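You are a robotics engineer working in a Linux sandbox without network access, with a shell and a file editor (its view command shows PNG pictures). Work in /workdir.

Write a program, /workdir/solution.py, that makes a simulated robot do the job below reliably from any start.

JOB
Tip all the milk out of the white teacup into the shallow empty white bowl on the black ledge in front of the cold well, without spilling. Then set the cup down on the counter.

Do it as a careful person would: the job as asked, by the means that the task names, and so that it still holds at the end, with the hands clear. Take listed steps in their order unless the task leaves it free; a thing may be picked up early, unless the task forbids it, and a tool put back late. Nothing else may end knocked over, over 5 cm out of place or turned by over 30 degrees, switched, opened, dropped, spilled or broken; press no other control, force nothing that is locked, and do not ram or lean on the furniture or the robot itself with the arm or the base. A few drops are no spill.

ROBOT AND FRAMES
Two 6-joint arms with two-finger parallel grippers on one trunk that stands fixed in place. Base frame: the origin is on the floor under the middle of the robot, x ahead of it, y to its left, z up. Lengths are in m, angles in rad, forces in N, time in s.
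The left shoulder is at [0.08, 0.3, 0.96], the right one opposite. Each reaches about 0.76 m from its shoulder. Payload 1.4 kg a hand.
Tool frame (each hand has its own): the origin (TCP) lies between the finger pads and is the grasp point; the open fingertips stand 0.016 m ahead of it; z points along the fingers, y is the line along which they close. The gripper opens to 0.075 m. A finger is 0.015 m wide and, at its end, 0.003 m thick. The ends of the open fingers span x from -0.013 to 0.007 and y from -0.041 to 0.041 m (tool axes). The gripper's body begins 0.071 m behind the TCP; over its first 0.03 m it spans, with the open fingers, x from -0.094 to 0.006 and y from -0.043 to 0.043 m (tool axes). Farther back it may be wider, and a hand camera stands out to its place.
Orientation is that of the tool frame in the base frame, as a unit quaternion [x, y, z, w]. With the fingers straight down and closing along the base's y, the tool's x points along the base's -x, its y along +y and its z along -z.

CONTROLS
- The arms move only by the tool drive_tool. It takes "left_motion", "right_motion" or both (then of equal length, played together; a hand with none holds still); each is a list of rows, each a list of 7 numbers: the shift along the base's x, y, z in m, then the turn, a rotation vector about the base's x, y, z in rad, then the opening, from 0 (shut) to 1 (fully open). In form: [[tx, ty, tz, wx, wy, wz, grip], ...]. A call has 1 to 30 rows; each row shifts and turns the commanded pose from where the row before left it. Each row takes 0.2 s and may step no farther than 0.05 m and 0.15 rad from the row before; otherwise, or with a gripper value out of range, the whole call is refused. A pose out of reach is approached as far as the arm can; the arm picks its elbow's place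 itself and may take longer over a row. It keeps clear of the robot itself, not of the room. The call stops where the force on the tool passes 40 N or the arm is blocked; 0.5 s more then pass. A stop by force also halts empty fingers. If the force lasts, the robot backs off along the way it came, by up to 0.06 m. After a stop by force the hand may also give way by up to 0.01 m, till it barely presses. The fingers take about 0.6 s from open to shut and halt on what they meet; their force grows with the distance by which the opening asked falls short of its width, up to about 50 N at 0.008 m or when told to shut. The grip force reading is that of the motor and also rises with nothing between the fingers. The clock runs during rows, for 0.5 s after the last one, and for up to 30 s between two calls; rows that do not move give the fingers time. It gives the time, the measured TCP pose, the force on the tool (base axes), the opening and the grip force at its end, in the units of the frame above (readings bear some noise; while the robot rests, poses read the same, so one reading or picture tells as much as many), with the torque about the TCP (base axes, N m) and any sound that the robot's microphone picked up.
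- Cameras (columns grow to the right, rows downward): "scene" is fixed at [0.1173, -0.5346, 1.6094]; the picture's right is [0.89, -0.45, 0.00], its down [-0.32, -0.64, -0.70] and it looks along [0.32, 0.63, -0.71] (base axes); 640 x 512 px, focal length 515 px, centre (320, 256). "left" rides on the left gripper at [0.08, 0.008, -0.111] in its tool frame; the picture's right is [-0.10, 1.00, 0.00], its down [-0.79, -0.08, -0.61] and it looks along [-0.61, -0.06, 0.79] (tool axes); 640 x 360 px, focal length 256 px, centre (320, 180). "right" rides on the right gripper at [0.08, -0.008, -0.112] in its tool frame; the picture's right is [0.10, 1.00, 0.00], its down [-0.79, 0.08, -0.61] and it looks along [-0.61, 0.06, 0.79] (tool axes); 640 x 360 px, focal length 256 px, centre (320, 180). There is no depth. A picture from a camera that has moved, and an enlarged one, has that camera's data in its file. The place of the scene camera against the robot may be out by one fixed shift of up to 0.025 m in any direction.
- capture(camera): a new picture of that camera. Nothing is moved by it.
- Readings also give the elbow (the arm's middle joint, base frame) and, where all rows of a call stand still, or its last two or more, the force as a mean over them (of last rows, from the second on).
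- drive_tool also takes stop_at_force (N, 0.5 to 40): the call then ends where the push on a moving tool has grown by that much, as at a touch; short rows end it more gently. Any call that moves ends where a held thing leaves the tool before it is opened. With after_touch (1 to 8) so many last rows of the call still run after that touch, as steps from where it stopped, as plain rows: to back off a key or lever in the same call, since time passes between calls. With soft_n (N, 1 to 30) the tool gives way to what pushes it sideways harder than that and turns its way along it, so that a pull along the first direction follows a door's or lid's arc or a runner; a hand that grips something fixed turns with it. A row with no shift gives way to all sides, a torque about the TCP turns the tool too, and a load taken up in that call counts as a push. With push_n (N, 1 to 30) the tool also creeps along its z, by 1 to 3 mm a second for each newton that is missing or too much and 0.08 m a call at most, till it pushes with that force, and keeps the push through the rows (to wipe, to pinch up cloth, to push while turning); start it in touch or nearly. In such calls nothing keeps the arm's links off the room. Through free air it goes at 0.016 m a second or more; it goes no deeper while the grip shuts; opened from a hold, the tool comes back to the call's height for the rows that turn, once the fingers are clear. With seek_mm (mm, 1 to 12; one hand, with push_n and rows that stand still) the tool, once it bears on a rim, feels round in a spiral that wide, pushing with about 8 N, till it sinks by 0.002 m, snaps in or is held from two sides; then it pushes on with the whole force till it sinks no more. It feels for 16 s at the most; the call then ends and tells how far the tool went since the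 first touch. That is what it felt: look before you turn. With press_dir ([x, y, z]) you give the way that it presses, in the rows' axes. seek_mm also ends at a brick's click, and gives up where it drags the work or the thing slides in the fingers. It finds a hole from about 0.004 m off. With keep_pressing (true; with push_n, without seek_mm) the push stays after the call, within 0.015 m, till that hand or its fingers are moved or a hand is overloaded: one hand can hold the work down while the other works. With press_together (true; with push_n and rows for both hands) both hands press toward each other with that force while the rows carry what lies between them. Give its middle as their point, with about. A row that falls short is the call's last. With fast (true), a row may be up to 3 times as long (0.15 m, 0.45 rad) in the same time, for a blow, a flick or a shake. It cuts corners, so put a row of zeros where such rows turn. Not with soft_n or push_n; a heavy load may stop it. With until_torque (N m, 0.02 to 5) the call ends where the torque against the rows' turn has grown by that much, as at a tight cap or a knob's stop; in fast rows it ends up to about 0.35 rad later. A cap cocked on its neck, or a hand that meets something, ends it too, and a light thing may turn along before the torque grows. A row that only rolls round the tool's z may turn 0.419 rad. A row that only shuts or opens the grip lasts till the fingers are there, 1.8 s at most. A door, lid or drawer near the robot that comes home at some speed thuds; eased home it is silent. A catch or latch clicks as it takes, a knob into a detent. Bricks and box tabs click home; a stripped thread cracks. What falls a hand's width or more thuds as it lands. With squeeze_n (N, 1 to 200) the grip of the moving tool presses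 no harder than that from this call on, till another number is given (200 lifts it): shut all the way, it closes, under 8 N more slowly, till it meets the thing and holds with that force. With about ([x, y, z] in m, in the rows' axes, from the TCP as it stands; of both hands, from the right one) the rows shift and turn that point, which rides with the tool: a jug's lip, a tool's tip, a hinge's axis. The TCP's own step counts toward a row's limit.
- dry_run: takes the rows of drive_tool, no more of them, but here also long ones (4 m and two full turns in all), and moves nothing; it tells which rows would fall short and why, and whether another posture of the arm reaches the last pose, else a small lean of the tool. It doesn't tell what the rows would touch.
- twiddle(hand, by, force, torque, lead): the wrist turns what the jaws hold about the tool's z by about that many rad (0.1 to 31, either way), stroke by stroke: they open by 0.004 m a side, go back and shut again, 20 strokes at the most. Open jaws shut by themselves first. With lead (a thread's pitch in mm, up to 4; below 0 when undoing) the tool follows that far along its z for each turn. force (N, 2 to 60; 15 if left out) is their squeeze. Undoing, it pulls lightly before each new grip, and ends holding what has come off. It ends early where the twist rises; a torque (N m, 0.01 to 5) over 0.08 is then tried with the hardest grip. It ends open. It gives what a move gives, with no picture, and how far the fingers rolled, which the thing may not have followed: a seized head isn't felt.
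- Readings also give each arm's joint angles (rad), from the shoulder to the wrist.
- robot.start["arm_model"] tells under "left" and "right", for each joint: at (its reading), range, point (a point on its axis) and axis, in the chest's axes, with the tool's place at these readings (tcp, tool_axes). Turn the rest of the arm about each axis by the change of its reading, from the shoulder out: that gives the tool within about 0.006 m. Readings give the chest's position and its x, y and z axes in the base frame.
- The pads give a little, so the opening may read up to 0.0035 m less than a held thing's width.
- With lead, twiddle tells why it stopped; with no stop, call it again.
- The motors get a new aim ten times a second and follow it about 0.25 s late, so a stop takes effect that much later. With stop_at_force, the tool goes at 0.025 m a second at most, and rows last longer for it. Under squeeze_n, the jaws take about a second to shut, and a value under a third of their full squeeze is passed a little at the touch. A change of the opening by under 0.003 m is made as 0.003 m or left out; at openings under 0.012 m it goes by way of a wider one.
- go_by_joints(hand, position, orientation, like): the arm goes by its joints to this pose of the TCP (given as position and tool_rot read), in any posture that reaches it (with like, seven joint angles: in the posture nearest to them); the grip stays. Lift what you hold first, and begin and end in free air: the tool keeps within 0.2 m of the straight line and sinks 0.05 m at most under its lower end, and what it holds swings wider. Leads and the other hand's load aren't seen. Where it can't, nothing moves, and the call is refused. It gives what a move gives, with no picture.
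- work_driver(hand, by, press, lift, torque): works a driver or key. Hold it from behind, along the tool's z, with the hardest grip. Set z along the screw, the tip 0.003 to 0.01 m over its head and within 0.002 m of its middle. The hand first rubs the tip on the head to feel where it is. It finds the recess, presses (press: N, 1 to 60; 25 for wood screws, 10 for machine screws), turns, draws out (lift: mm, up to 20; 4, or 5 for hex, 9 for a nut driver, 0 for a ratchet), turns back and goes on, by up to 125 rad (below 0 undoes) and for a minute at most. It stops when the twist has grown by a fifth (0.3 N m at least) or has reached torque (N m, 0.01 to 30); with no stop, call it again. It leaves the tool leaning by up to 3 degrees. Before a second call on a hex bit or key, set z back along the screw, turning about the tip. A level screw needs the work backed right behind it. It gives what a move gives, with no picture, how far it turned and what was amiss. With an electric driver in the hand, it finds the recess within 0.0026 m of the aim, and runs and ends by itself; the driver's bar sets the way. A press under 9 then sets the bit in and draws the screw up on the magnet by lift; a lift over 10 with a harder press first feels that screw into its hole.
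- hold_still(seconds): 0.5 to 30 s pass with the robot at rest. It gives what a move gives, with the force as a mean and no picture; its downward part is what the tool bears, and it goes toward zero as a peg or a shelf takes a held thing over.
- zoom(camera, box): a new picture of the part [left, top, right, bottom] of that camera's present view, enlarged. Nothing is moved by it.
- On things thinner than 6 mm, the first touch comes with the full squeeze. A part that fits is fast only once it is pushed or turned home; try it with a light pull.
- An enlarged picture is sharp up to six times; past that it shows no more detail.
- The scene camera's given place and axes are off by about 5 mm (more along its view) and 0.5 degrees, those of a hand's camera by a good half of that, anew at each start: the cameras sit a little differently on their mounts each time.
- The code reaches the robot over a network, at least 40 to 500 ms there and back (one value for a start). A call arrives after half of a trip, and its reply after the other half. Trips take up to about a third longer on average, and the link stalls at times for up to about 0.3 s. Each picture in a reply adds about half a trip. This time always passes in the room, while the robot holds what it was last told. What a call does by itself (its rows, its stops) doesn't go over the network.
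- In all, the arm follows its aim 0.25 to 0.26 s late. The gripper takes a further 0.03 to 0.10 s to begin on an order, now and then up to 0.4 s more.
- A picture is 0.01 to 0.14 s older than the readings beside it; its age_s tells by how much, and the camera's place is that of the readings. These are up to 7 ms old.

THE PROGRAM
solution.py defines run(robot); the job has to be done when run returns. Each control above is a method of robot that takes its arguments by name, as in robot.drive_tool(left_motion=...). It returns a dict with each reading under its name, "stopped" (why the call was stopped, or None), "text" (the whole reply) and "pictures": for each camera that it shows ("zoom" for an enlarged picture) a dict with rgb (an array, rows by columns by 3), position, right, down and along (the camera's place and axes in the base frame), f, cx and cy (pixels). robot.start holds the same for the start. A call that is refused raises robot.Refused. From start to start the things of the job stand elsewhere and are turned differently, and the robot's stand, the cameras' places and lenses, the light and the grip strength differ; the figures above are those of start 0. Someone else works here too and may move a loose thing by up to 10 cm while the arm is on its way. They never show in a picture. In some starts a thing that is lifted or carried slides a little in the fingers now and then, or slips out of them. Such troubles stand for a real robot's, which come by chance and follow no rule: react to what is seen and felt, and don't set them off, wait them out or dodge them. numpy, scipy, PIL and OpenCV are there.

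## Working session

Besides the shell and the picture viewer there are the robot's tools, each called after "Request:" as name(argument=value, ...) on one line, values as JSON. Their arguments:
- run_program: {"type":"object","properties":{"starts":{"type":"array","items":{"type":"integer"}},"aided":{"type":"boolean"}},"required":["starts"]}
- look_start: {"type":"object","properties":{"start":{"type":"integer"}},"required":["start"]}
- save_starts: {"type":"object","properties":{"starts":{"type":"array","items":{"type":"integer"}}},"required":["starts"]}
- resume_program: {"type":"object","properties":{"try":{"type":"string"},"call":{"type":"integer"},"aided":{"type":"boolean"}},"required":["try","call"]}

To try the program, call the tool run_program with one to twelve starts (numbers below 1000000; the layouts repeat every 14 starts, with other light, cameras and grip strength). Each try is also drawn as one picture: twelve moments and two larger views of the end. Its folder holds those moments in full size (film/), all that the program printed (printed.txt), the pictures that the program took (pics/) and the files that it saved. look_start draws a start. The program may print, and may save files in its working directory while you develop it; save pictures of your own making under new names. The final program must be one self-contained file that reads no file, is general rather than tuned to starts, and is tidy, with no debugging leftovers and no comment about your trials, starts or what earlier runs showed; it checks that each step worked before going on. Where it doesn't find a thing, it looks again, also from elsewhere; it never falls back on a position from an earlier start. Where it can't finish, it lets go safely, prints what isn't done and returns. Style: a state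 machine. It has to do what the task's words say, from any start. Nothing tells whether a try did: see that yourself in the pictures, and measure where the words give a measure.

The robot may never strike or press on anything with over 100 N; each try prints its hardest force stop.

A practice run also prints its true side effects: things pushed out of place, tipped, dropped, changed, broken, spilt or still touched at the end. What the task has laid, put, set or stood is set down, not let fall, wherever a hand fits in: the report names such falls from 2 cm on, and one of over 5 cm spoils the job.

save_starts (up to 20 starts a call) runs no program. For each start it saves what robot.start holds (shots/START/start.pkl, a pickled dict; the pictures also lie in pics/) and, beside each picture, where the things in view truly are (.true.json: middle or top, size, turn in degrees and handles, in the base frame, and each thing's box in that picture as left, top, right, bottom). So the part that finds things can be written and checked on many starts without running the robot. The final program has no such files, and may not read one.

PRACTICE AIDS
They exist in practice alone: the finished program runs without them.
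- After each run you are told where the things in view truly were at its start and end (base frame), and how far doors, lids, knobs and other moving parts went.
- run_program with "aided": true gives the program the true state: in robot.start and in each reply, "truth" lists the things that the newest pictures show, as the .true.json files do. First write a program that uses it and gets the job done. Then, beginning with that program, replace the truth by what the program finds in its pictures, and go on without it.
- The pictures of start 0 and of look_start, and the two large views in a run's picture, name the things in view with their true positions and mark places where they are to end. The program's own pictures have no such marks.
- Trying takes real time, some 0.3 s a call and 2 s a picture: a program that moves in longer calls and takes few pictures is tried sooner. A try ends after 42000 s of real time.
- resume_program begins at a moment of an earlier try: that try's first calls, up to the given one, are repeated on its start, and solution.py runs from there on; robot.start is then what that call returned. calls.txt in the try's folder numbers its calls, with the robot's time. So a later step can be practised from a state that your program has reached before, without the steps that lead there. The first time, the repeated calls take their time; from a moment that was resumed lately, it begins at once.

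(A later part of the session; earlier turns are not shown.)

```bash
cd /workdir && ls -la . dev src runs && cat src/1_head.py src/2_vision.py
```

```text
.:
total 40
drwxr-xr-x  8 agent agent 4096 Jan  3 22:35 .
drwxr-xr-x 22 root  root  4096 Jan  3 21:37 ..
drwxr-xr-x  2 agent agent 4096 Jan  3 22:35 dev
drwxr-xr-x  2 agent agent 4096 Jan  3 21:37 pics
drwxr-xr-x 15 agent agent 4096 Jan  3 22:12 runs
drwxr-xr-x 22 agent agent 4096 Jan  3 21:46 shots
-rw-r--r--  1 agent agent 5371 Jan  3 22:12 solution.py
drwxr-xr-x  2 agent agent 4096 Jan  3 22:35 src
drwxr-xr-x  3 agent agent 4096 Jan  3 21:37 start0

dev:
total 72
drwxr-xr-x 2 agent agent 4096 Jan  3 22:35 .
drwxr-xr-x 8 agent agent 4096 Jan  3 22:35 ..
-rw-r--r-- 1 agent agent 3252 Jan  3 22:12 base.py
-rw-r--r-- 1 agent agent 1741 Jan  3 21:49 e1.py
-rw-r--r-- 1 agent agent 1239 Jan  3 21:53 e2.py
-rw-r--r-- 1 agent agent 3695 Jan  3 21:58 e3.py
-rw-r--r-- 1 agent agent 1586 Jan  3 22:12 e4.py
-rw-r--r-- 1 agent agent  380 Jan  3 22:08 e4h.py
-rw-r--r-- 1 agent agent  800 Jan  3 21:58 hand.py
-rw-r--r-- 1 agent agent  596 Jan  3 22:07 s3.py
-rw-r--r-- 1 agent agent  343 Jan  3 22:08 s4.py
-rw-r--r-- 1 agent agent 1932 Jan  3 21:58 show.py
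-rw-r--r-- 1 agent agent 1352 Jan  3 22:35 t.py
-rw-r--r-- 1 agent agent  764 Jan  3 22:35 t_scene.py
-rw-r--r-- 1 agent agent  153 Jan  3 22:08 v.py
-rw-r--r-- 1 agent agent 9947 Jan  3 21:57 vision.py

runs:
total 60
drwxr-xr-x 15 agent agent 4096 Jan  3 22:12 .
drwxr-xr-x  8 agent agent 4096 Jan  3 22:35 ..
drwxr-xr-x  4 agent agent 4096 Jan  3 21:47 002_start0
drwxr-xr-x  4 agent agent 4096 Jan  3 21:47 002_start11
drwxr-xr-x  4 agent agent 4096 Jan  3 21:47 002_start12
drwxr-xr-x  4 agent agent 4096 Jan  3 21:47 002_start2
drwxr-xr-x  4 agent agent 4096 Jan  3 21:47 002_start4
drwxr-xr-x  4 agent agent 4096 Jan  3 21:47 002_start7
drwxr-xr-x  4 agent agent 4096 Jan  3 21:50 003_start12
drwxr-xr-x  4 agent agent 4096 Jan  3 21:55 004_start0
drwxr-xr-x  4 agent agent 4096 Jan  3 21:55 004_start4
drwxr-xr-x  4 agent agent 4096 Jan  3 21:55 004_start9
drwxr-xr-x  4 agent agent 4096 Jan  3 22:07 005_start0
drwxr-xr-x  4 agent agent 4096 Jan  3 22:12 006_start0
drwxr-xr-x  4 agent agent 4096 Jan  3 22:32 007_start0

src:
total 28
drwxr-xr-x 2 agent agent  4096 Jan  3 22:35 .
drwxr-xr-x 8 agent agent  4096 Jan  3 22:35 ..
-rw-r--r-- 1 agent agent  1791 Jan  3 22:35 1_head.py
-rw-r--r-- 1 agent agent 14170 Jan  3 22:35 2_vision.py
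"""Tips the milk from the teacup into the bowl, then sets the cup down on the counter.

Cup and bowl are found by fitting their outlines to the edges in the pictures. The cup is wider than the
gripper, so the right hand pinches its rim above the milk. It is tipped low over the middle of the bowl,
where milk that runs down its outside also lands in the bowl.

Poses are 4 x 4 matrices in the base frame; lengths are in metres and angles in radians unless marked.
"""

import cv2
import numpy as np
from scipy.ndimage import gaussian_filter1d
from scipy.spatial.transform import Rotation

UP = np.array([0.0, 0.0, 1.0])
DEG = np.pi / 180


# ---------------------------------------------------------------- geometry

def turn(vector):
    return Rotation.from_rotvec(vector).as_matrix()


def turn_between(start, end):
    return Rotation.from_matrix(end[:3, :3] @ start[:3, :3].T).as_rotvec()


def pose(rotation=np.eye(3), position=(0, 0, 0)):
    matrix = np.eye(4)
    matrix[:3, :3], matrix[:3, 3] = rotation, position
    return matrix


def shifted(frame, offset):
    return pose(frame[:3, :3], frame[:3, 3] + offset)


def blend(start, end, share):
    return pose(turn(share * turn_between(start, end)) @ start[:3, :3],
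                start[:3, 3] + share * (end[:3, 3] - start[:3, 3]))


def placed(frame, points):
    return points @ frame[:3, :3].T + frame[:3, 3]


def toward(angle):
    return np.array([np.cos(angle), np.sin(angle), 0.0])


def bearing(vector):
    return np.arctan2(vector[1], vector[0])


def apart(a, b):
    """The unsigned difference of two angles."""
    return np.abs((a - b + np.pi) % (2 * np.pi) - np.pi)


def distance(a, b):
    return np.linalg.norm(a[:3, 3] - b[:3, 3])


def tilt_of(frame):
    return np.arccos(np.clip(frame[2, 2], -1, 1))


# ---------------------------------------------------------------- vision

class View:
    """A picture with its pinhole model."""

    def __init__(self, picture):
        self.rgb = np.asarray(picture["rgb"], np.uint8)
        self.eye = np.array(picture["position"], float)
        axes = np.array([picture["right"], picture["down"], picture["along"]], float)
        self.axes = Rotation.from_matrix(axes).as_matrix()
        self.f = float(picture["f"])
        self.centre = np.array([picture["cx"], picture["cy"]], float) - 0.5
        self.size = np.array(self.rgb.shape[1::-1])
        self.tone = np.sqrt((self.rgb.astype(np.float32) + 12) / 267)
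        self.hidden = np.zeros(self.rgb.shape[:2], np.uint8)
        self._edges = {}

    def depth(self, points):
        return (points - self.eye) @ self.axes[2]

    def project(self, points):
        local = (points - self.eye) @ self.axes.T
        return self.centre + self.f * local[..., :2] / np.maximum(local[..., 2:], 0.01)

    def ray(self, pixel):
        return np.append((pixel - self.centre) / self.f, 1.0) @ self.axes

    def shows(self, pixels):
        inside = np.all((pixels > 2) & (pixels < self.size - 3), axis=-1)
        index = np.clip(np.rint(pixels), 0, self.size - 1).astype(int)
        return inside & (self.hidden[index[..., 1], index[..., 0]] == 0)

    def hide(self, corners):
        hull = cv2.convexHull(np.clip(self.project(corners), -5000, 5000).astype(np.int32))
        cv2.fillConvexPoly(self.hidden, hull, 1)
        self._edges = {}

    def edges(self, blur):
        """Edge direction as (cos 2a, sin 2a), faded where the edge is faint."""
        blur = round(2 * max(blur, 1.0)) / 2
        if blur not in self._edges:
            smooth = cv2.GaussianBlur(self.tone, (0, 0), blur)
            gx = cv2.Sobel(smooth, cv2.CV_32F, 1, 0) * blur / 8
            gy = cv2.Sobel(smooth, cv2.CV_32F, 0, 1) * blur / 8
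            xx, yy, xy = (gx * gx).sum(2), (gy * gy).sum(2), (gx * gy).sum(2)
            field = np.dstack([xx - yy, 2 * xy]) / (xx + yy + 0.035 ** 2)[..., None]
            field[self.hidden > 0] = 0
            self._edges[blur] = field
        return self._edges[blur]


def sample(image, pixels, border=cv2.BORDER_REPLICATE):
    """Image values at an array of rows by columns of pixel positions."""
    return cv2.remap(image, pixels.astype(np.float32), None, cv2.INTER_LINEAR, borderMode=border)


def outside(polygon, pixels):
    """Roughly how far pixels lie outside a convex polygon (negative inside)."""
    side = np.roll(polygon, -1, 0) - polygon
    normal = np.c_[side[:, 1], -side[:, 0]] / (np.linalg.norm(side, axis=1)[:, None] + 1e-9)
    return (pixels @ normal.T - (polygon * normal).sum(1)).max(-1)


def convex_outline(view, points):
    """Those of the points that bound the others in the picture, and their pixels."""
    pixels = view.project(points)
    index = cv2.convexHull(pixels.astype(np.float32), returnPoints=False)[:, 0]
    return points[index], pixels[index]


def trace(points, pixels, pitch):
    """Points, pixels and outward normals at even steps round a convex outline."""
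    loop = np.vstack([np.c_[points, pixels], np.r_[points[0], pixels[0]]])
    run = np.r_[0, np.cumsum(np.linalg.norm(np.diff(loop[:, 3:], axis=0), axis=1))]
    at = np.arange(0, run[-1], pitch)
    here, ahead, behind = (np.array([np.interp((at + k * pitch) % run[-1], run, column) for column in loop.T]).T
                           for k in (0, 0.7, -0.7))
    along = (ahead - behind)[:, 3:]
    normals = np.c_[along[:, 1], -along[:, 0]] / (np.linalg.norm(along, axis=1)[:, None] + 1e-9)
    return here[:, :3], here[:, 3:], normals


class Vessel:
    """A body of revolution in convex parts, each a list of (radius, depth under the rim) in mm.
    Its frame lies in the middle of the rim, with z out of the opening."""

    def __init__(self, *profiles):
        circle = np.array([toward(angle) for angle in AROUND])
        self.parts = [np.vstack([r * circle - d * UP for r, d in profile]) / 1000 for profile in profiles]
        self.radius = max(r for r, _ in profiles[0]) / 1000
        self.height = profiles[-1][-1][1] / 1000

    def hulls(self, view, frame):
        return (convex_outline(view, placed(frame, part)) for part in self.parts)

    def outline(self, view, frame, count=120):
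        """Points of the silhouette, their pixels and their outward normals in the picture."""
        hulls = list(self.hulls(view, frame))
        pitch = cv2.arcLength(hulls[0][1].astype(np.float32), True) / count
        pieces = []
        for hull in hulls:
            points, pixels, normals = trace(*hull, pitch)
            keep = np.all([outside(other[1], pixels) > 0.1 * pitch for other in hulls if other is not hull], axis=0)
            pieces.append(np.c_[points, normals][keep])
        joined = np.vstack(pieces)
        return joined[:, :3], view.project(joined[:, :3]), joined[:, 3:]


AROUND = np.arange(-180, 180, 5) * DEG
CUP = Vessel([(43.1, 0), (44, 0.6), (44.5, 1.9), (43.3, 10.3), (42.2, 20.6), (40.8, 30.9), (39.4, 36), (36.6, 41.2),
              (32.7, 46.6), (28.5, 51.9), (22, 58.5)], [(22.2, 57.8), (21.6, 63.8)])
BOWL = Vessel([(72.4, 0), (75, 1.1), (76.2, 3.6), (75.2, 6.4), (71.9, 7.8)],
              [(72, 7.9), (64.5, 21.4), (55.1, 33.2), (45.4, 42.1), (37.5, 47.9), (35.5, 50.5)])
HANDLE = np.array([(r + dr, side, -d + dd)
                   for r, d in [(43, 9), (51, 9), (58, 11.5), (64, 16.5), (66.5, 22.5), (64.5, 30), (58.5, 36), (50, 40),
                                (39, 44)]
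                   for dr, dd in [(3.8, 0), (2.7, 2.7), (0, 3.8), (2.7, -2.7), (0, -3.8)]
                   for side in (-4.5, 4.5)]) / 1000


def edge_match(view, pixels, normals, blur):
    """For rows of pixel positions: 1 where an edge runs as the normals say, 0 in blank or clutter."""
    field = sample(view.edges(blur), pixels, cv2.BORDER_CONSTANT)
    nx, ny = normals[..., 0], normals[..., 1]
    return field[..., 0] * (nx * nx - ny * ny) + field[..., 1] * 2 * nx * ny


def slide(view, vessel, frame, span, scales):
    """Slides the outline over the picture by up to span metres; gives the best score and frame."""
    best = (-1.0, frame)
    per_metre = view.f / view.depth(frame[:3, 3])
    blur = max(0.035 * vessel.radius * per_metre, 1.0)
    steps = np.arange(-span * per_metre, span * per_metre + blur, blur)
    shifts = np.stack(np.meshgrid(steps, steps), -1).reshape(-1, 1, 2)
    for scale in scales:
        middle = view.eye + scale * (frame[:3, 3] - view.eye)
        _, pixels, normals = vessel.outline(view, pose(frame[:3, :3], middle), 60)
        scores = edge_match(view, pixels + shifts, normals, blur).mean(1)
        k = scores.argmax()
        if scores[k] > best[0]:
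            moved = view.eye + view.depth(middle) * view.ray(view.project(middle) + shifts[k, 0])
            best = (float(scores[k]), pose(frame[:3, :3], moved))
    return best


def nearest_edges(view, pixels, normals, reach):
    """Offsets along the normals to the most likely edges, and how distinct those are."""
    step = max(reach / 12, 0.5)
    offsets = np.arange(-reach - 3 * step, reach + 3.5 * step, step)
    grid = pixels[:, None] + offsets[:, None] * normals[:, None]
    tangent = (normals[:, ::-1] * [1, -1])[:, None]
    strip = np.mean([sample(view.tone, grid + k * tangent) for k in (-2, -1, 0, 1, 2)], axis=0)
    slope = np.linalg.norm(gaussian_filter1d(strip, max(0.8 / step, 1.0), axis=1, order=1), axis=2) / min(step, 1.0)
    before, here, after = slope[:, :-2], slope[:, 1:-1], slope[:, 2:]
    offsets = offsets[1:-1]
    merit = here / (here + 0.08) * np.exp(-0.5 * (offsets / (0.7 * reach)) ** 2) * ((here > before) & (here >= after))
    pick = np.arange(len(pixels)), merit.argmax(1)
    fine = 0.5 * (after[pick] - before[pick]) / np.maximum(2 * here[pick] - before[pick] - after[pick], 1e-9)
    found = offsets[pick[1]] + step * np.clip(fine, -0.5, 0.5)
    distinct = here[pick] ** 2 / (here[pick] ** 2 + 0.02 ** 2) * (merit[pick] > 0)
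    return found, distinct * view.shows(pixels + found[:, None] * normals)


def refine(view, vessel, frame, tilt, upright=None, shift=0.03):
    """Fits the outline to the edges. Gives the frame, the share of the visible outline that
    lies on an edge, and the share of the outline that is visible."""
    upright = frame[:3, 2] if upright is None else upright
    anchor = frame[:3, 3]
    agree = visible = 0.0
    for share in (0.16, 0.12, 0.09, 0.06, 0.045, 0.035, 0.03, 0.03):
        size = vessel.radius * view.f / max(view.depth(frame[:3, 3]), 0.05)
        points, pixels, normals = vessel.outline(view, frame)
        seen = view.shows(pixels)
        visible = seen.mean()
        if seen.sum() < 20:
            return frame, 0.0, visible
        points, pixels, normals = points[seen], pixels[seen], normals[seen]
        reach = max(share * size, 2.5)
        found, distinct = nearest_edges(view, pixels, normals, reach)
        lean = ((pixels - view.centre) * normals).sum(1) / view.f
        pull = np.c_[normals, -lean] @ view.axes * (view.f / view.depth(points))[:, None]
        jacobian = np.c_[pull, np.cross(points - frame[:3, 3], pull) @ frame[:3, :2]]
        stiffness = np.r_[[shift] * 3, [tilt] * 2] ** -2.0 * max(0.02 * size, 1.0) ** 2
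        prior = np.r_[anchor - frame[:3, 3], np.cross(frame[:3, 2], upright) @ frame[:3, :2]]
        change = np.zeros(5)
        for width in (0.8, 0.5, 0.35, 0.3):
            weight = distinct / (1 + ((found - jacobian @ change) / (width * reach)) ** 2) ** 2
            change = np.linalg.solve(jacobian.T * weight @ jacobian + np.diag(stiffness),
                                     jacobian.T @ (weight * found) + stiffness * prior)
        agree = np.mean((np.abs(found - jacobian @ change) < max(0.015 * size, 0.9)) & (distinct > 0.3))
        frame = pose(turn(frame[:3, :2] @ change[3:]) @ frame[:3, :3], frame[:3, 3] + change[:3])
    return frame, float(agree), float(visible)


def likeness(view, vessel, frame):
    """How much the outline looks like a plain pale vessel that stands on something dark (0 to 1)."""
    _, pixels, normals = vessel.outline(view, frame)
    seen = view.shows(pixels)
    if seen.mean() < 0.5:
        return 0.0
    size = vessel.radius * view.f / view.depth(frame[:3, 3])
    middle = pixels.mean(0)
    pixels, normals = pixels[seen], normals[seen]
    edge = edge_match(view, pixels[None], normals, 0.03 * size).mean()
    within, around = (sample(view.tone, (pixels + k * size * normals)[None])[0].mean(1) for k in (-0.12, 0.15))
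    on_dark = np.mean(around < 0.8 * np.median(within))
    face = middle + np.linspace(0.1, 0.8, 8)[:, None, None] * (pixels - middle)
    colours = sample(cv2.GaussianBlur(view.tone, (0, 0), max(0.03 * size, 1.0)), face)[view.shows(face)]
    if len(colours) < 50:
        return 0.0
    hues = colours / colours.sum(1, keepdims=True)
    motley = np.percentile(np.linalg.norm(hues - np.median(hues, 0), axis=1), 80)
    return float(edge * np.clip(on_dark / 0.45, 0, 1) * np.clip(2 - motley / 0.018, 0, 1) * seen.mean() ** 0.25)


def search(view, vessel, middle, half_size, tilt, leeway):
    """Looks for the vessel standing upright on the level patch round middle, give or take leeway in height."""
    rim_level = middle[2] + vessel.height
    guesses = []
    for dx in np.arange(-half_size[0], half_size[0] + 0.001, 0.05):
        for dy in np.arange(-half_size[1], half_size[1] + 0.001, 0.05):
            place = np.array([middle[0] + dx, middle[1] + dy, rim_level])
            if view.depth(place) > 0.12 and view.shows(view.project(place)):
                spread = min(0.6 * leeway / abs(view.eye[2] - rim_level), 0.06)
                guesses.append(slide(view, vessel, pose(position=place), 0.03, (1 - spread, 1, 1 + spread)))
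    best, best_likeness, tried = None, 0.4, []
    for _, guess in sorted(guesses, key=lambda scored: -scored[0]):
        if len(tried) < 8 and all(distance(guess, other) > 0.02 for other in tried):
            tried.append(guess)
            frame, _, _ = refine(view, vessel, guess, tilt, shift=0.05)
            if abs(frame[2, 3] - rim_level) < leeway and tilt_of(frame) < 12 * DEG:
                value = likeness(view, vessel, frame)
                if value > best_likeness:
                    best, best_likeness = frame, value
    return best


def handle_evidence(view, cup):
    """For each bearing in AROUND: millimetres of outline that speak for a handle there, less those against."""
    body = next(CUP.hulls(view, cup))[1]
    per_mm = view.f / view.depth(cup[:3, 3]) / 1000
    pale = np.median(sample(view.tone, (0.8 * body + 0.2 * body.mean(0))[None]).mean(2))
    upright = turn(np.cross(UP, cup[:3, 2]))
    evidence = np.zeros(len(AROUND))
    for k, angle in enumerate(AROUND):
        points, pixels = convex_outline(view, placed(pose(upright @ turn(angle * UP), cup[:3, 3]), HANDLE))
        _, pixels, normals = trace(points, pixels, per_mm)
        free = (outside(body, pixels) > 1.5 * per_mm) & view.shows(pixels)
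        if free.any():
            pixels, normals = pixels[free], normals[free]
            near = pixels + per_mm * np.array([-1.2, 0, 1.2])[:, None, None] * normals
            edge = edge_match(view, near, normals, 0.8 * per_mm).max(0)
            within = sample(view.tone, (pixels - 3 * per_mm * normals)[None])[0].mean(1)
            evidence[k] = np.sum(np.maximum(edge, 0) * np.clip((within / pale - 0.5) / 0.15, 0, 1) - 0.45)
    return evidence


def finger_tips(view):
    """Pixels of the two finger tips in a picture where they stand dark against the wall."""
    grey = cv2.GaussianBlur(cv2.cvtColor(view.rgb, cv2.COLOR_RGB2GRAY), (0, 0), 1.2)
    dark = cv2.threshold(grey, 0, 1, cv2.THRESH_BINARY_INV | cv2.THRESH_OTSU)[1]
    _, labels, stats, _ = cv2.connectedComponentsWithStats(dark)
    tips = []
    for label in 1 + np.argsort(-stats[1:, cv2.CC_STAT_AREA])[:2]:
        rows, columns = np.nonzero(labels == label)
        end = rows <= rows.min() + 0.006 * view.f
        tips.append([columns[end].mean(), rows.min()])
    return np.array(sorted(tips))
```

```bash
cd /workdir && cat dev/base.py dev/hand.py dev/e3.py dev/e4.py dev/t.py dev/t_scene.py
```

```text
import numpy as np, pickle, cv2
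from scipy.spatial.transform import Rotation as Rot
from scipy.ndimage import gaussian_filter1d
UP=np.array([0,0,1.])
def rv(v): return Rot.from_rotvec(v).as_matrix()
def lg(R): return Rot.from_matrix(R).as_rotvec()
def pose(R,p):
    T=np.eye(4);T[:3,:3]=R;T[:3,3]=p;return T
def inv(T): return np.linalg.inv(T)
def hd(a): return np.array([np.cos(a),np.sin(a),0.])
DOWN=np.diag([-1.,1,-1])
def toolR(yaw,pitch,lean=0.):
    return rv(UP*yaw)@rv([lean,0,0])@rv([0,-pitch,0])@DOWN
def ik(T,side='right',chest=0.96):
    sy=-0.3 if side=='right' else 0.3
    x,y,z=T[:3,0],T[:3,1],T[:3,2]
    W=T[:3,3]-0.1663*z-0.044*x-np.array([0.06,sy,chest])
    q1=np.arctan2(W[1],W[0]); e=hd(q1); n=np.cross(UP,e)
    a=np.arctan2(z@e,z[2])%(2*np.pi)
    q5=np.arcsin(np.clip(z@n,-1,1))
    x5=np.cos(a)*e-np.sin(a)*UP
    q6=np.arctan2(-(x5@y),x5@x)
    r=W@e-0.02-0.074*np.sin(a); h=W[2]-0.074*np.cos(a)
    d=np.hypot(r,h)
    c=(d*d-0.264**2-0.2523**2)/(2*0.264*0.2523)
    b=np.arccos(np.clip(c,-1,1))
    q2=np.arctan2(r,h)-np.arctan2(0.2523*np.sin(b),0.264+0.2523*np.cos(b))
    q3=b+0.24
    return np.array([q1,q2,q3,a-q2-q3,q5,q6]),d
class Dev:
    def __init__(s,robot):
        s.r=robot; s.last=robot.start; s.log=[('start',None,robot.start)]
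        s.cmd={h:s.read(h) for h in('left','right')}; s.grip={h:min(1.,s.last[h+'_opening']/0.075) for h in('left','right')}
    def read(s,h,rep=None):
        rep=rep or s.last
        return pose(Rot.from_quat(rep[h+'_tool_rot']).as_matrix(),rep[h+'_position'])
    def rec(s,tag,rep):
        s.log.append((tag,{k:v.copy() for k,v in s.cmd.items()},rep))
        if 'right_position' in rep: s.last=rep
        if rep.get('stopped') or 'reach' in rep['text']: print(tag,'stopped',rep['stopped'],[l for l in rep['text'].split(chr(10)) if 'reach' in l])
        return rep
    def path(s,h,Ts,tag='',grip=None,**kw):
        if grip is not None: s.grip[h]=grip
        for i in range(0,len(Ts),30):
            rows=[]
            for T in Ts[i:i+30]:
                C=s.cmd[h]
                rows.append([*map(float,T[:3,3]-C[:3,3]),*map(float,lg(T[:3,:3]@C[:3,:3].T)),s.grip[h]]); s.cmd[h]=T
            rep=s.rec(tag,s.r.drive_tool(**{h+'_motion':rows},**kw))
        return rep
    def go(s,h,T,tag='',v=0.03,w=0.1,grip=None,**kw):
        C=s.cmd[h]; d=T[:3,3]-C[:3,3]; r=lg(T[:3,:3]@C[:3,:3].T)
        n=int(max(np.linalg.norm(d)/v,np.linalg.norm(r)/w))+1
        return s.path(h,[pose(rv(r*k/n)@C[:3,:3],C[:3,3]+d*k/n) for k in range(1,n+1)],tag,grip,**kw)
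    def cap(s,c,tag=''): return s.rec(tag,s.r.capture(camera=c))
    def zoom(s,c,p,half,tag=''):
        if not hasattr(s,'sc'): s.sc=s.r.start['pictures'].get(c) or s.r.capture(camera=c)['pictures'][c]
        cam=s.sc
        d=np.array(p)-cam['position']; z=d@cam['along']
        u=cam['cx']+cam['f']*(d@cam['right'])/z; v=cam['cy']+cam['f']*(d@cam['down'])/z; r=cam['f']*half/z
        return s.rec(tag,s.r.zoom(camera=c,box=[int(max(u-r,0)),int(max(v-r,0)),int(min(u+r,640)),int(min(v+r,512))]))
    def truth(s,name):
        for _,_,rep in s.log[::-1]:
            for t in rep.get('truth') or []:
                if t['name']==name: return t
    def save(s): pickle.dump(s.log,open('log.pkl','wb'))
def mount_error(view,tool,opening):
    tips=finger_tips(view); Ti=inv(tool)
    r=[Ti[:3,:3]@view.ray(t) for t in tips]; e=Ti[:3,:3]@view.eye+Ti[:3,3]
    A=np.c_[-r[0],r[1]]; x=np.linalg.lstsq(A,np.array([0,opening+0.003,0]),rcond=None)[0]
    return np.array([0.0062,0,0.0155])-(e+(r[0]*x[0]+r[1]*x[1])/2)
def hand_parts(opening):
    y=opening/2
    fingers=[np.array([(x,s*w,z) for x,z,t in((0.008,0.018,0.006),(-0.009,0.018,0.006),(0.008,-0.06,0.042),(-0.08,-0.06,0.042)) for w in(y-0.002,y+t)]) for s in(-1,1)]
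    return fingers+[np.array([(x,w,z) for x in(-0.096,0.008) for w in(-0.05,0.05) for z in(-0.055,-0.11)])]
def hand_view(pic,tool,opening,mount):
    V=View(pic); V.eye=V.eye+tool[:3,:3]@mount
    for part in hand_parts(opening): V.hide(part@tool[:3,:3].T+tool[:3,3])
    return V
def run(robot):
    D=Dev(robot); fits=[]
    def look(tag,guess,span=0.02):
        p=D.cap('right',tag)['pictures']['right']
        V=hand_view(p,D.read('right'),D.last['right_opening'],mount)
        sc,T=slide(V,CUP,guess,span,(0.92,0.96,1,1.04,1.08)); T,ag,vis=refine(V,CUP,T,0.08)
        fits.append((len(D.log)-1,T,D.read('right'),D.last['right_opening'],mount,sc,ag,vis)); return T
    def tcup():
        t=D.truth('teacup'); c=np.array(t['centre'])-0.013*hd(np.radians(t['yaw'])); c[2]=t['foot_top_z'][1]; return c
    def settle(T,tag,**kw):
        for k in range(3):
            R=D.read('right'); C=D.cmd['right']
            if np.linalg.norm(T[:3,3]-R[:3,3])<0.0012: break
            D.go('right',pose(T[:3,:3],T[:3,3]+C[:3,3]-R[:3,3]),tag,v=0.008,**kw)
    try:
        for h in('left','right'):
            T=D.cmd[h].copy(); T[2,3]+=0.11; D.go(h,T,'up')
        D.go('right',pose(toolR(0,1.3),[0.42,-0.3,1.12]),'cal')
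        mount=mount_error(View(D.rec('calz',robot.zoom(camera='right',box=[220,110,420,222]))['pictures']['zoom']),D.read('right'),D.last['right_opening'])
        t=D.truth('spare bowl'); b=np.array(t['centre']); b[2]=t['foot_top_z'][1]
        D.go('left',pose(toolR(-0.95,0.7),b-0.2*hd(-0.95)+UP*0.13),'lview'); D.cap('left','lview')
        c=tcup(); yaw=np.arctan2(c[1]+0.3,c[0]-0.06)-0.1; pitch=0.87
        def grasp(T):
            E=rv(np.cross(UP,T[:3,2]))
            return pose(E@toolR(yaw,pitch,0.1),T[:3,3]+E@(0.042*hd(yaw-np.pi/2)-0.004*hd(yaw)-0.001*UP))
        G=grasp(pose(np.eye(3),c))
        D.go('right',pose(G[:3,:3],G[:3,3]-0.05*hd(yaw)+UP*0.08),'hi',grip=0.4)
        T=look('hi',pose(np.eye(3),tcup())); G=grasp(T); up=T[:3,2]
        D.go('right',pose(G[:3,:3],G[:3,3]+UP*0.06),'mid',v=0.015)
        D.go('right',pose(G[:3,:3],G[:3,3]+UP*0.028),'mid',v=0.01)
        T=look('mid',T); G=grasp(pose(rv(np.cross(UP,up)),T[:3,3]))
        settle(G,'down'); T=look('down',T,0.005)
        D.go('right',D.cmd['right'],'close',grip=0.17)
        D.path('right',[D.cmd['right']]*3,'close',grip=0); T=look('closed',T,0.005)
        G=D.read('right'); H=inv(G)@T
        D.go('right',pose(G[:3,:3],G[:3,3]+UP*0.06),'lift',v=0.005); T=look('lift',D.read('right')@H,0.01)
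        D.zoom('scene',T[:3,3],0.12,'lift')
        H=inv(D.read('right'))@T
        psi=yaw+np.pi/2
        R0=rv(np.cross(T[:3,2],UP))@T[:3,:3]
        def pour(th):
            d=np.degrees(th); Rt=rv(np.cross(UP,hd(psi))*th)
            lip=b-hd(psi)*np.interp(d,[0,25,90],[0.045,0.02,0.01])+UP*(0.008+np.interp(d,[0,30,45,60,90],[0.078,0.062,0.048,0.033,0.022]))
            return pose(Rt@R0,lip-Rt@hd(psi)*0.0435)@inv(H)
        D.go('right',pour(0),'over',v=0.008)
        prev=0
        for d,n in((22,10),(45,20),(70,20),(108,25)):
            D.path('right',[pour(np.radians(a)) for a in np.linspace(prev,d,n+1)[1:]],f'p{d}'); prev=d
            look(f'p{d}',D.read('right')@H,0.01); D.cap('left',f'p{d}'); D.zoom('scene',b+UP*0.04,0.14,f'p{d}')
        D.rec('hold',robot.hold_still(seconds=2))
        D.path('right',[pour(np.radians(a)) for a in np.linspace(prev,0,25)[1:]],'back')
        T=look('back',D.read('right')@H,0.01); D.cap('left','back')
        D.go('right',pose(G[:3,:3],G[:3,3]+UP*0.07),'ret',v=0.012)
        D.go('right',pose(G[:3,:3],G[:3,3]-UP*0.006),'put',v=0.005)
        D.go('right',D.cmd['right'],'open',grip=0.35)
        D.go('right',pose(G[:3,:3],G[:3,3]+UP*0.07),'away',v=0.01)
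        D.go('right',pose(toolR(0,1.5),[0.42,-0.3,1.2]),'park'); D.cap('left','end'); D.go('left',pose(toolR(0,1.5),[0.42,0.3,1.2]),'park')
        D.zoom('scene',(b+c)/2,0.2,'end')
    finally: D.save(); pickle.dump(fits,open('fits.pkl','wb'))
def run(robot):
    D=Dev(robot); D.grip['right']=0
    def follow(Ts,tag):
        R=D.read('right'); e=Ts[0][:3,3]-R[:3,3]; r=lg(Ts[0][:3,:3]@R[:3,:3].T); D.cmd['right']=R; n=min(len(Ts)-1,4)
        D.path('right',[pose(rv(-r*max(0,1-k/n))@T[:3,:3],T[:3,3]-e*max(0,1-k/n)) for k,T in enumerate(Ts)][1:],tag)
    try:
        b=np.array([0.482,0.103,0.949]); c=np.array([0.509,-0.0685,0.961])
        D.go('left',pose(toolR(-0.8,0.7),b-0.27*hd(-1.15)+UP*0.10),'lview')
        yaw=np.arctan2(c[1]+0.3,c[0]-0.06)-0.1; psi=yaw+np.pi/2
        T=D.read('right')@H
        R0=rv(np.cross(T[:3,2],UP))@T[:3,:3]
        def pour(d):
            th=np.radians(d); Rt=rv(np.cross(UP,hd(psi))*th)
            lip=b+hd(psi)*np.interp(d,*AHEAD)/1e3+UP*(0.005+np.interp(d,*HIGH)/1e3)
            return pose(Rt@R0,lip-Rt@hd(psi)*0.0435)@inv(H)
        R=D.read('right'); D.go('right',pose(pour(0)[:3,:3],R[:3,3]+0.045*UP),'up',v=0.008)
        D.go('right',pour(0),'over',v=0.008)
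        prev=0
        for d,n in STEPS:
            follow([pour(a) for a in np.linspace(prev,d,n+1)],f'p{d}'); prev=d
            if 20<d<100: D.cap('right',f'p{d}'); D.zoom('scene',b+UP*0.02,0.14,f'p{d}')
        D.rec('hold',robot.hold_still(seconds=2)); D.cap('right','hold'); D.cap('left','hold')
        follow([pour(a) for a in np.linspace(prev,0,20)],'back')
        D.go('right',pose(R[:3,:3],R[:3,3]+[-0.1,-0.25,0.05]),'ret',v=0.03)
        D.zoom('scene',b,0.17,'end'); D.go('left',pose(toolR(0,1.5),[0.42,0.3,1.2]),'park'); D.go('right',pose(toolR(0,1.4),[0.42,-0.3,1.2]),'park')
    finally: D.save()
import sys,glob,pickle,json,time,os
for f in sorted(glob.glob('/workdir/src/*.py')): exec(compile(open(f).read(),f,'exec'))
np.set_printoptions(precision=1,suppress=True,linewidth=220)
def trueframes(things):
    out={}
    for t in things or []:
        if t['name']=='teacup':
            a=np.radians(t['yaw']); c=np.array(t['centre'])-0.013*toward(a); c[2]=t['foot_top_z'][1]; out['cup']=pose(turn(UP*a),c); out['yaw']=a; out['tilt']=t['tilt']; out['centre']=t['centre']
        if t['name']=='spare bowl':
            c=np.array(t['centre']); c[2]=t['foot_top_z'][1]; out['bowl']=pose(np.eye(3),c)
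    return out
def draw(im,view,ves,T,col=(0,255,0)):
    _,px,n=ves.outline(view,T,60)
    for p in px[view.shows(px)]: cv2.circle(im,tuple(np.rint(p*16).astype(int).tolist()),20,col,-1,cv2.LINE_AA,4)
def sheet(ims,cols,out,w=640,h=360):
    rows=(len(ims)+cols-1)//cols; S=np.zeros((rows*h,cols*w,3),np.uint8)
    for i,im in enumerate(ims):
        lab=None
        if isinstance(im,tuple): im,lab=im
        k=min(w/im.shape[1],h/im.shape[0]); m=np.ascontiguousarray(cv2.resize(im,None,fx=k,fy=k,interpolation=cv2.INTER_AREA)[:h,:w])
        if lab: cv2.putText(m,lab,(3,14),0,0.5,(255,255,0))
        S[i//cols*h:i//cols*h+m.shape[0],i%cols*w:i%cols*w+m.shape[1]]=m
    cv2.imwrite(out,S[...,::-1])
gam=lambda x:(255*(x/255)**0.7).astype('u1')
from t import *
for s in sorted(int(x) for x in os.listdir('/workdir/shots')):
    if s<int(sys.argv[1]): continue
    d=pickle.load(open(f'shots/{s}/start.pkl','rb')); tf=trueframes(json.load(open(f'shots/{s}/pics/000_scene.true.json'))['things'])
    V=View(d['pictures']['scene']); o=[]; t0=time.time()
    for k,ves in(('cup',CUP),('bowl',BOWL)):
        T=search(V,ves,np.array([0.55,0,0.9]),(0.2,0.4),0.01,0.06)
        if T is None or k not in tf: o+=[k,'MISSING',T is None,k in tf]; continue
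        o+=[round(likeness(V,ves,T),2),round(distance(T,tf[k])*1e3)]
        if k=='cup': e=handle_evidence(V,T); o+=['h',round(apart(AROUND[e.argmax()],tf['yaw'])/DEG),round(e.max()),'|']
    print(s,*o,'t',round(time.time()-t0,1),end=' || ' if s%2==0 else '\n')
```

View /workdir/start0/pics/000_scene.png

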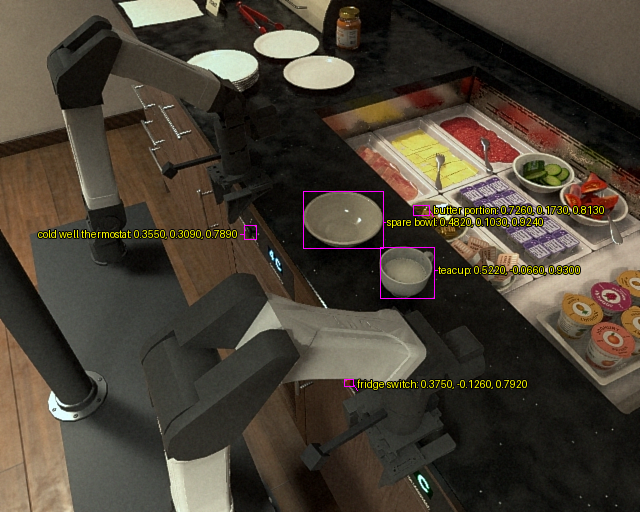

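```bash
cd /workdir && ls runs/007_start0 runs/007_start0/pics runs/005_start0/pics && cat runs/007_start0/calls.txt | cut -c1-200 && cat runs/005_start0/calls.txt | cut -c1-200; cat dev/e4h.py dev/show.py; cat start0/pics/000_scene.json | head -c 1500
```

```text
runs/005_start0/pics:
000_left.json
000_left.png
000_right.json
000_right.png
000_scene.json
000_scene.png
005_zoom.json
005_zoom.png
007_left.json
007_left.png
010_right.json
010_right.png
013_right.json
013_right.png
018_right.json
018_right.png
021_right.json
021_right.png
024_right.json
024_right.png
025_zoom.json
025_zoom.png
029_right.json
029_right.png
030_left.json
030_left.png
031_zoom.json
031_zoom.png
034_right.json
034_right.png
035_left.json
035_left.png
036_zoom.json
036_zoom.png
039_right.json
039_right.png
040_left.json
040_left.png
041_zoom.json
041_zoom.png
043_right.json
043_right.png
044_left.json
044_left.png
046_zoom.json
046_zoom.png
050_right.json
050_right.png
051_left.json
051_left.png
059_left.json
059_left.png
061_zoom.json
061_zoom.png

runs/007_start0:
calls.txt
film
film.png
log.pkl
pics
printed.txt
solution.py

runs/007_start0/pics:
032_right.json
032_right.png
033_scene.json
033_scene.png
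034_zoom.json
034_zoom.png
036_right.json
036_right.png
037_zoom.json
037_zoom.png
040_right.json
040_right.png
041_zoom.json
041_zoom.png
043_right.json
043_right.png
044_zoom.json
044_zoom.png
047_right.json
047_right.png
048_zoom.json
048_zoom.png
052_right.json
052_right.png
053_left.json
053_left.png
057_zoom.json
057_zoom.png
1 1.4 s drive_tool
2 2.9 s drive_tool
3 6.4 s drive_tool
4 6.6 s zoom
5 9.8 s drive_tool
6 9.9 s capture
7 12.2 s drive_tool
8 12.4 s capture
9 14.0 s drive_tool
10 15.5 s drive_tool
11 15.7 s capture
12 17.5 s drive_tool
13 18.4 s drive_tool
14 19.2 s drive_tool
15 19.4 s capture
16 20.6 s drive_tool
17 22.1 s drive_tool
18 22.3 s capture
19 25.7 s drive_tool
20 27.0 s drive_tool
21 28.9 s drive_tool
22 33.5 s drive_tool
23 35.4 s drive_tool
24 37.4 s drive_tool
25 37.6 s capture
26 37.9 s capture
27 38.1 s zoom
28 41.3 s drive_tool
29 41.5 s capture
30 41.8 s zoom
31 44.9 s drive_tool
32 45.1 s capture
33 45.4 s zoom
34 49.1 s drive_tool
35 49.3 s capture
36 49.6 s zoom
37 51.2 s drive_tool
38 51.3 s capture
39 51.6 s zoom
40 54.6 s drive_tool
41 57.3 s hold_still
42 57.4 s capture
43 57.7 s capture
44 59.9 s drive_tool
45 63.4 s drive_tool
46 63.5 s zoom
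47 66.7 s drive_tool
48 69.0 s drive_tool
1 1.4 s drive_tool
2 2.9 s drive_tool
3 6.4 s drive_tool
4 6.6 s zoom
5 9.8 s drive_tool
6 9.9 s capture
7 12.2 s drive_tool
8 12.4 s capture
9 14.0 s drive_tool
10 15.5 s drive_tool
11 15.7 s capture
12 17.5 s drive_tool
13 18.4 s drive_tool
14 19.2 s drive_tool
15 19.4 s capture
16 20.6 s drive_tool
17 22.1 s drive_tool
18 22.3 s capture
19 25.7 s drive_tool
20 25.9 s capture
21 26.1 s zoom
22 29.1 s drive_tool
23 31.8 s drive_tool
24 32.0 s capture
25 32.3 s capture
26 32.6 s zoom
27 37.5 s drive_tool
28 37.6 s capture
29 37.9 s capture
30 38.2 s zoom
31 43.0 s drive_tool
32 43.2 s capture
33 43.5 s capture
34 43.7 s zoom
35 47.5 s drive_tool
36 47.7 s capture
37 48.0 s capture
38 48.3 s zoom
39 51.0 s hold_still
40 56.5 s drive_tool
41 56.7 s capture
42 57.1 s capture
43 59.3 s drive_tool
44 63.2 s drive_tool
45 64.4 s drive_tool
46 66.7 s drive_tool
47 69.4 s drive_tool
48 69.5 s capture
49 72.9 s drive_tool
50 73.1 s zoom
H=np.array([[-0.6431686591872166, -0.1424616093073661, -0.7523554782899324, -0.0035496625862723175], [-0.3590612501469203, 0.9239321468008419, 0.1320015407141772, 0.04203704137168274], [0.6763202602925988, 0.35504095254145146, -0.6453966435737093, 0.004504221094153327], [0.0, 0.0, 0.0, 1.0]])
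mount=np.array([0.0019112806093616484, -0.0002885482055411028, 0.001796817364455014])
import sys; sys.path.insert(0,'/workdir/dev')
from base import *
np.set_printoptions(precision=1,suppress=True,linewidth=200)
def load(d): return pickle.load(open(f'/workdir/runs/{d}/log.pkl','rb'))
def rd(rep,h='right'): return pose(Rot.from_quat(rep[h+'_tool_rot']).as_matrix(),rep[h+'_position'])
def table(L,h='right'):
    for i,(tag,cmd,rep) in enumerate(L):
        if cmd and h+'_position' in rep:
            T=rd(rep,h); C=cmd[h]
            t=[t for t in rep.get('truth') or [] if t['name']=='teacup']
            print(i,tag,rep['time_s'],(T[:3,3]-C[:3,3])*1e3,np.degrees(lg(T[:3,:3]@C[:3,:3].T)),rep[h+'_opening'],rep[h+'_grip_force'],rep[h+'_wrist_force'],[(x['centre'],x['yaw'],x['tilt']) for x in t])
def sheet(ims,cols,out,w=640,h=360):
    rows=(len(ims)+cols-1)//cols; S=np.zeros((rows*h,cols*w,3),np.uint8)
    for i,im in enumerate(ims):
        k=min(w/im.shape[1],h/im.shape[0]); m=cv2.resize(im,None,fx=k,fy=k,interpolation=cv2.INTER_AREA)[:h,:w]
        S[i//cols*h:i//cols*h+m.shape[0],i%cols*w:i%cols*w+m.shape[1]]=m
    cv2.imwrite(out,S[...,::-1])
def pics(L):
    for i,(tag,cmd,rep) in enumerate(L):
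        for c,p in (rep.get('pictures') or {}).items(): yield i,tag,c,p
def upright(p): return np.ascontiguousarray(p['rgb'][::-1,::-1] if p['down'][2]>0 else p['rgb'])
exec(open('/workdir/dev/vision.py').read())
def trueframes(things):
    out={}
    for t in things:
        if t['name']=='teacup':
            a=np.radians(t['yaw']); c=np.array(t['centre'])-0.013*hd(a); c[2]=t['foot_top_z'][1]; out['cup']=pose(rv(UP*a),c)
        if t['name']=='spare bowl':
            c=np.array(t['centre']); c[2]=t['foot_top_z'][1]; out['bowl']=pose(np.eye(3),c)
    return out
def draw(im,view,ves,T,col=(0,255,0),k=1):
    _,px,n=ves.outline(view,T,60)
    for p in px: cv2.circle(im,tuple(np.rint(((p+0.5)*k-0.5)*16).astype(int).tolist()),16,col,-1,cv2.LINE_AA,4)
exec(open('/workdir/dev/hand.py').read())
{"position": [0.1173, -0.5346, 1.6094], "right": [0.8922, -0.4517, 0.0], "down": [-0.3216, -0.6352, -0.7022], "along": [0.3172, 0.6265, -0.712], "f": 515.4, "cx": 320.0, "cy": 256.0, "age_s": 0.021}
```

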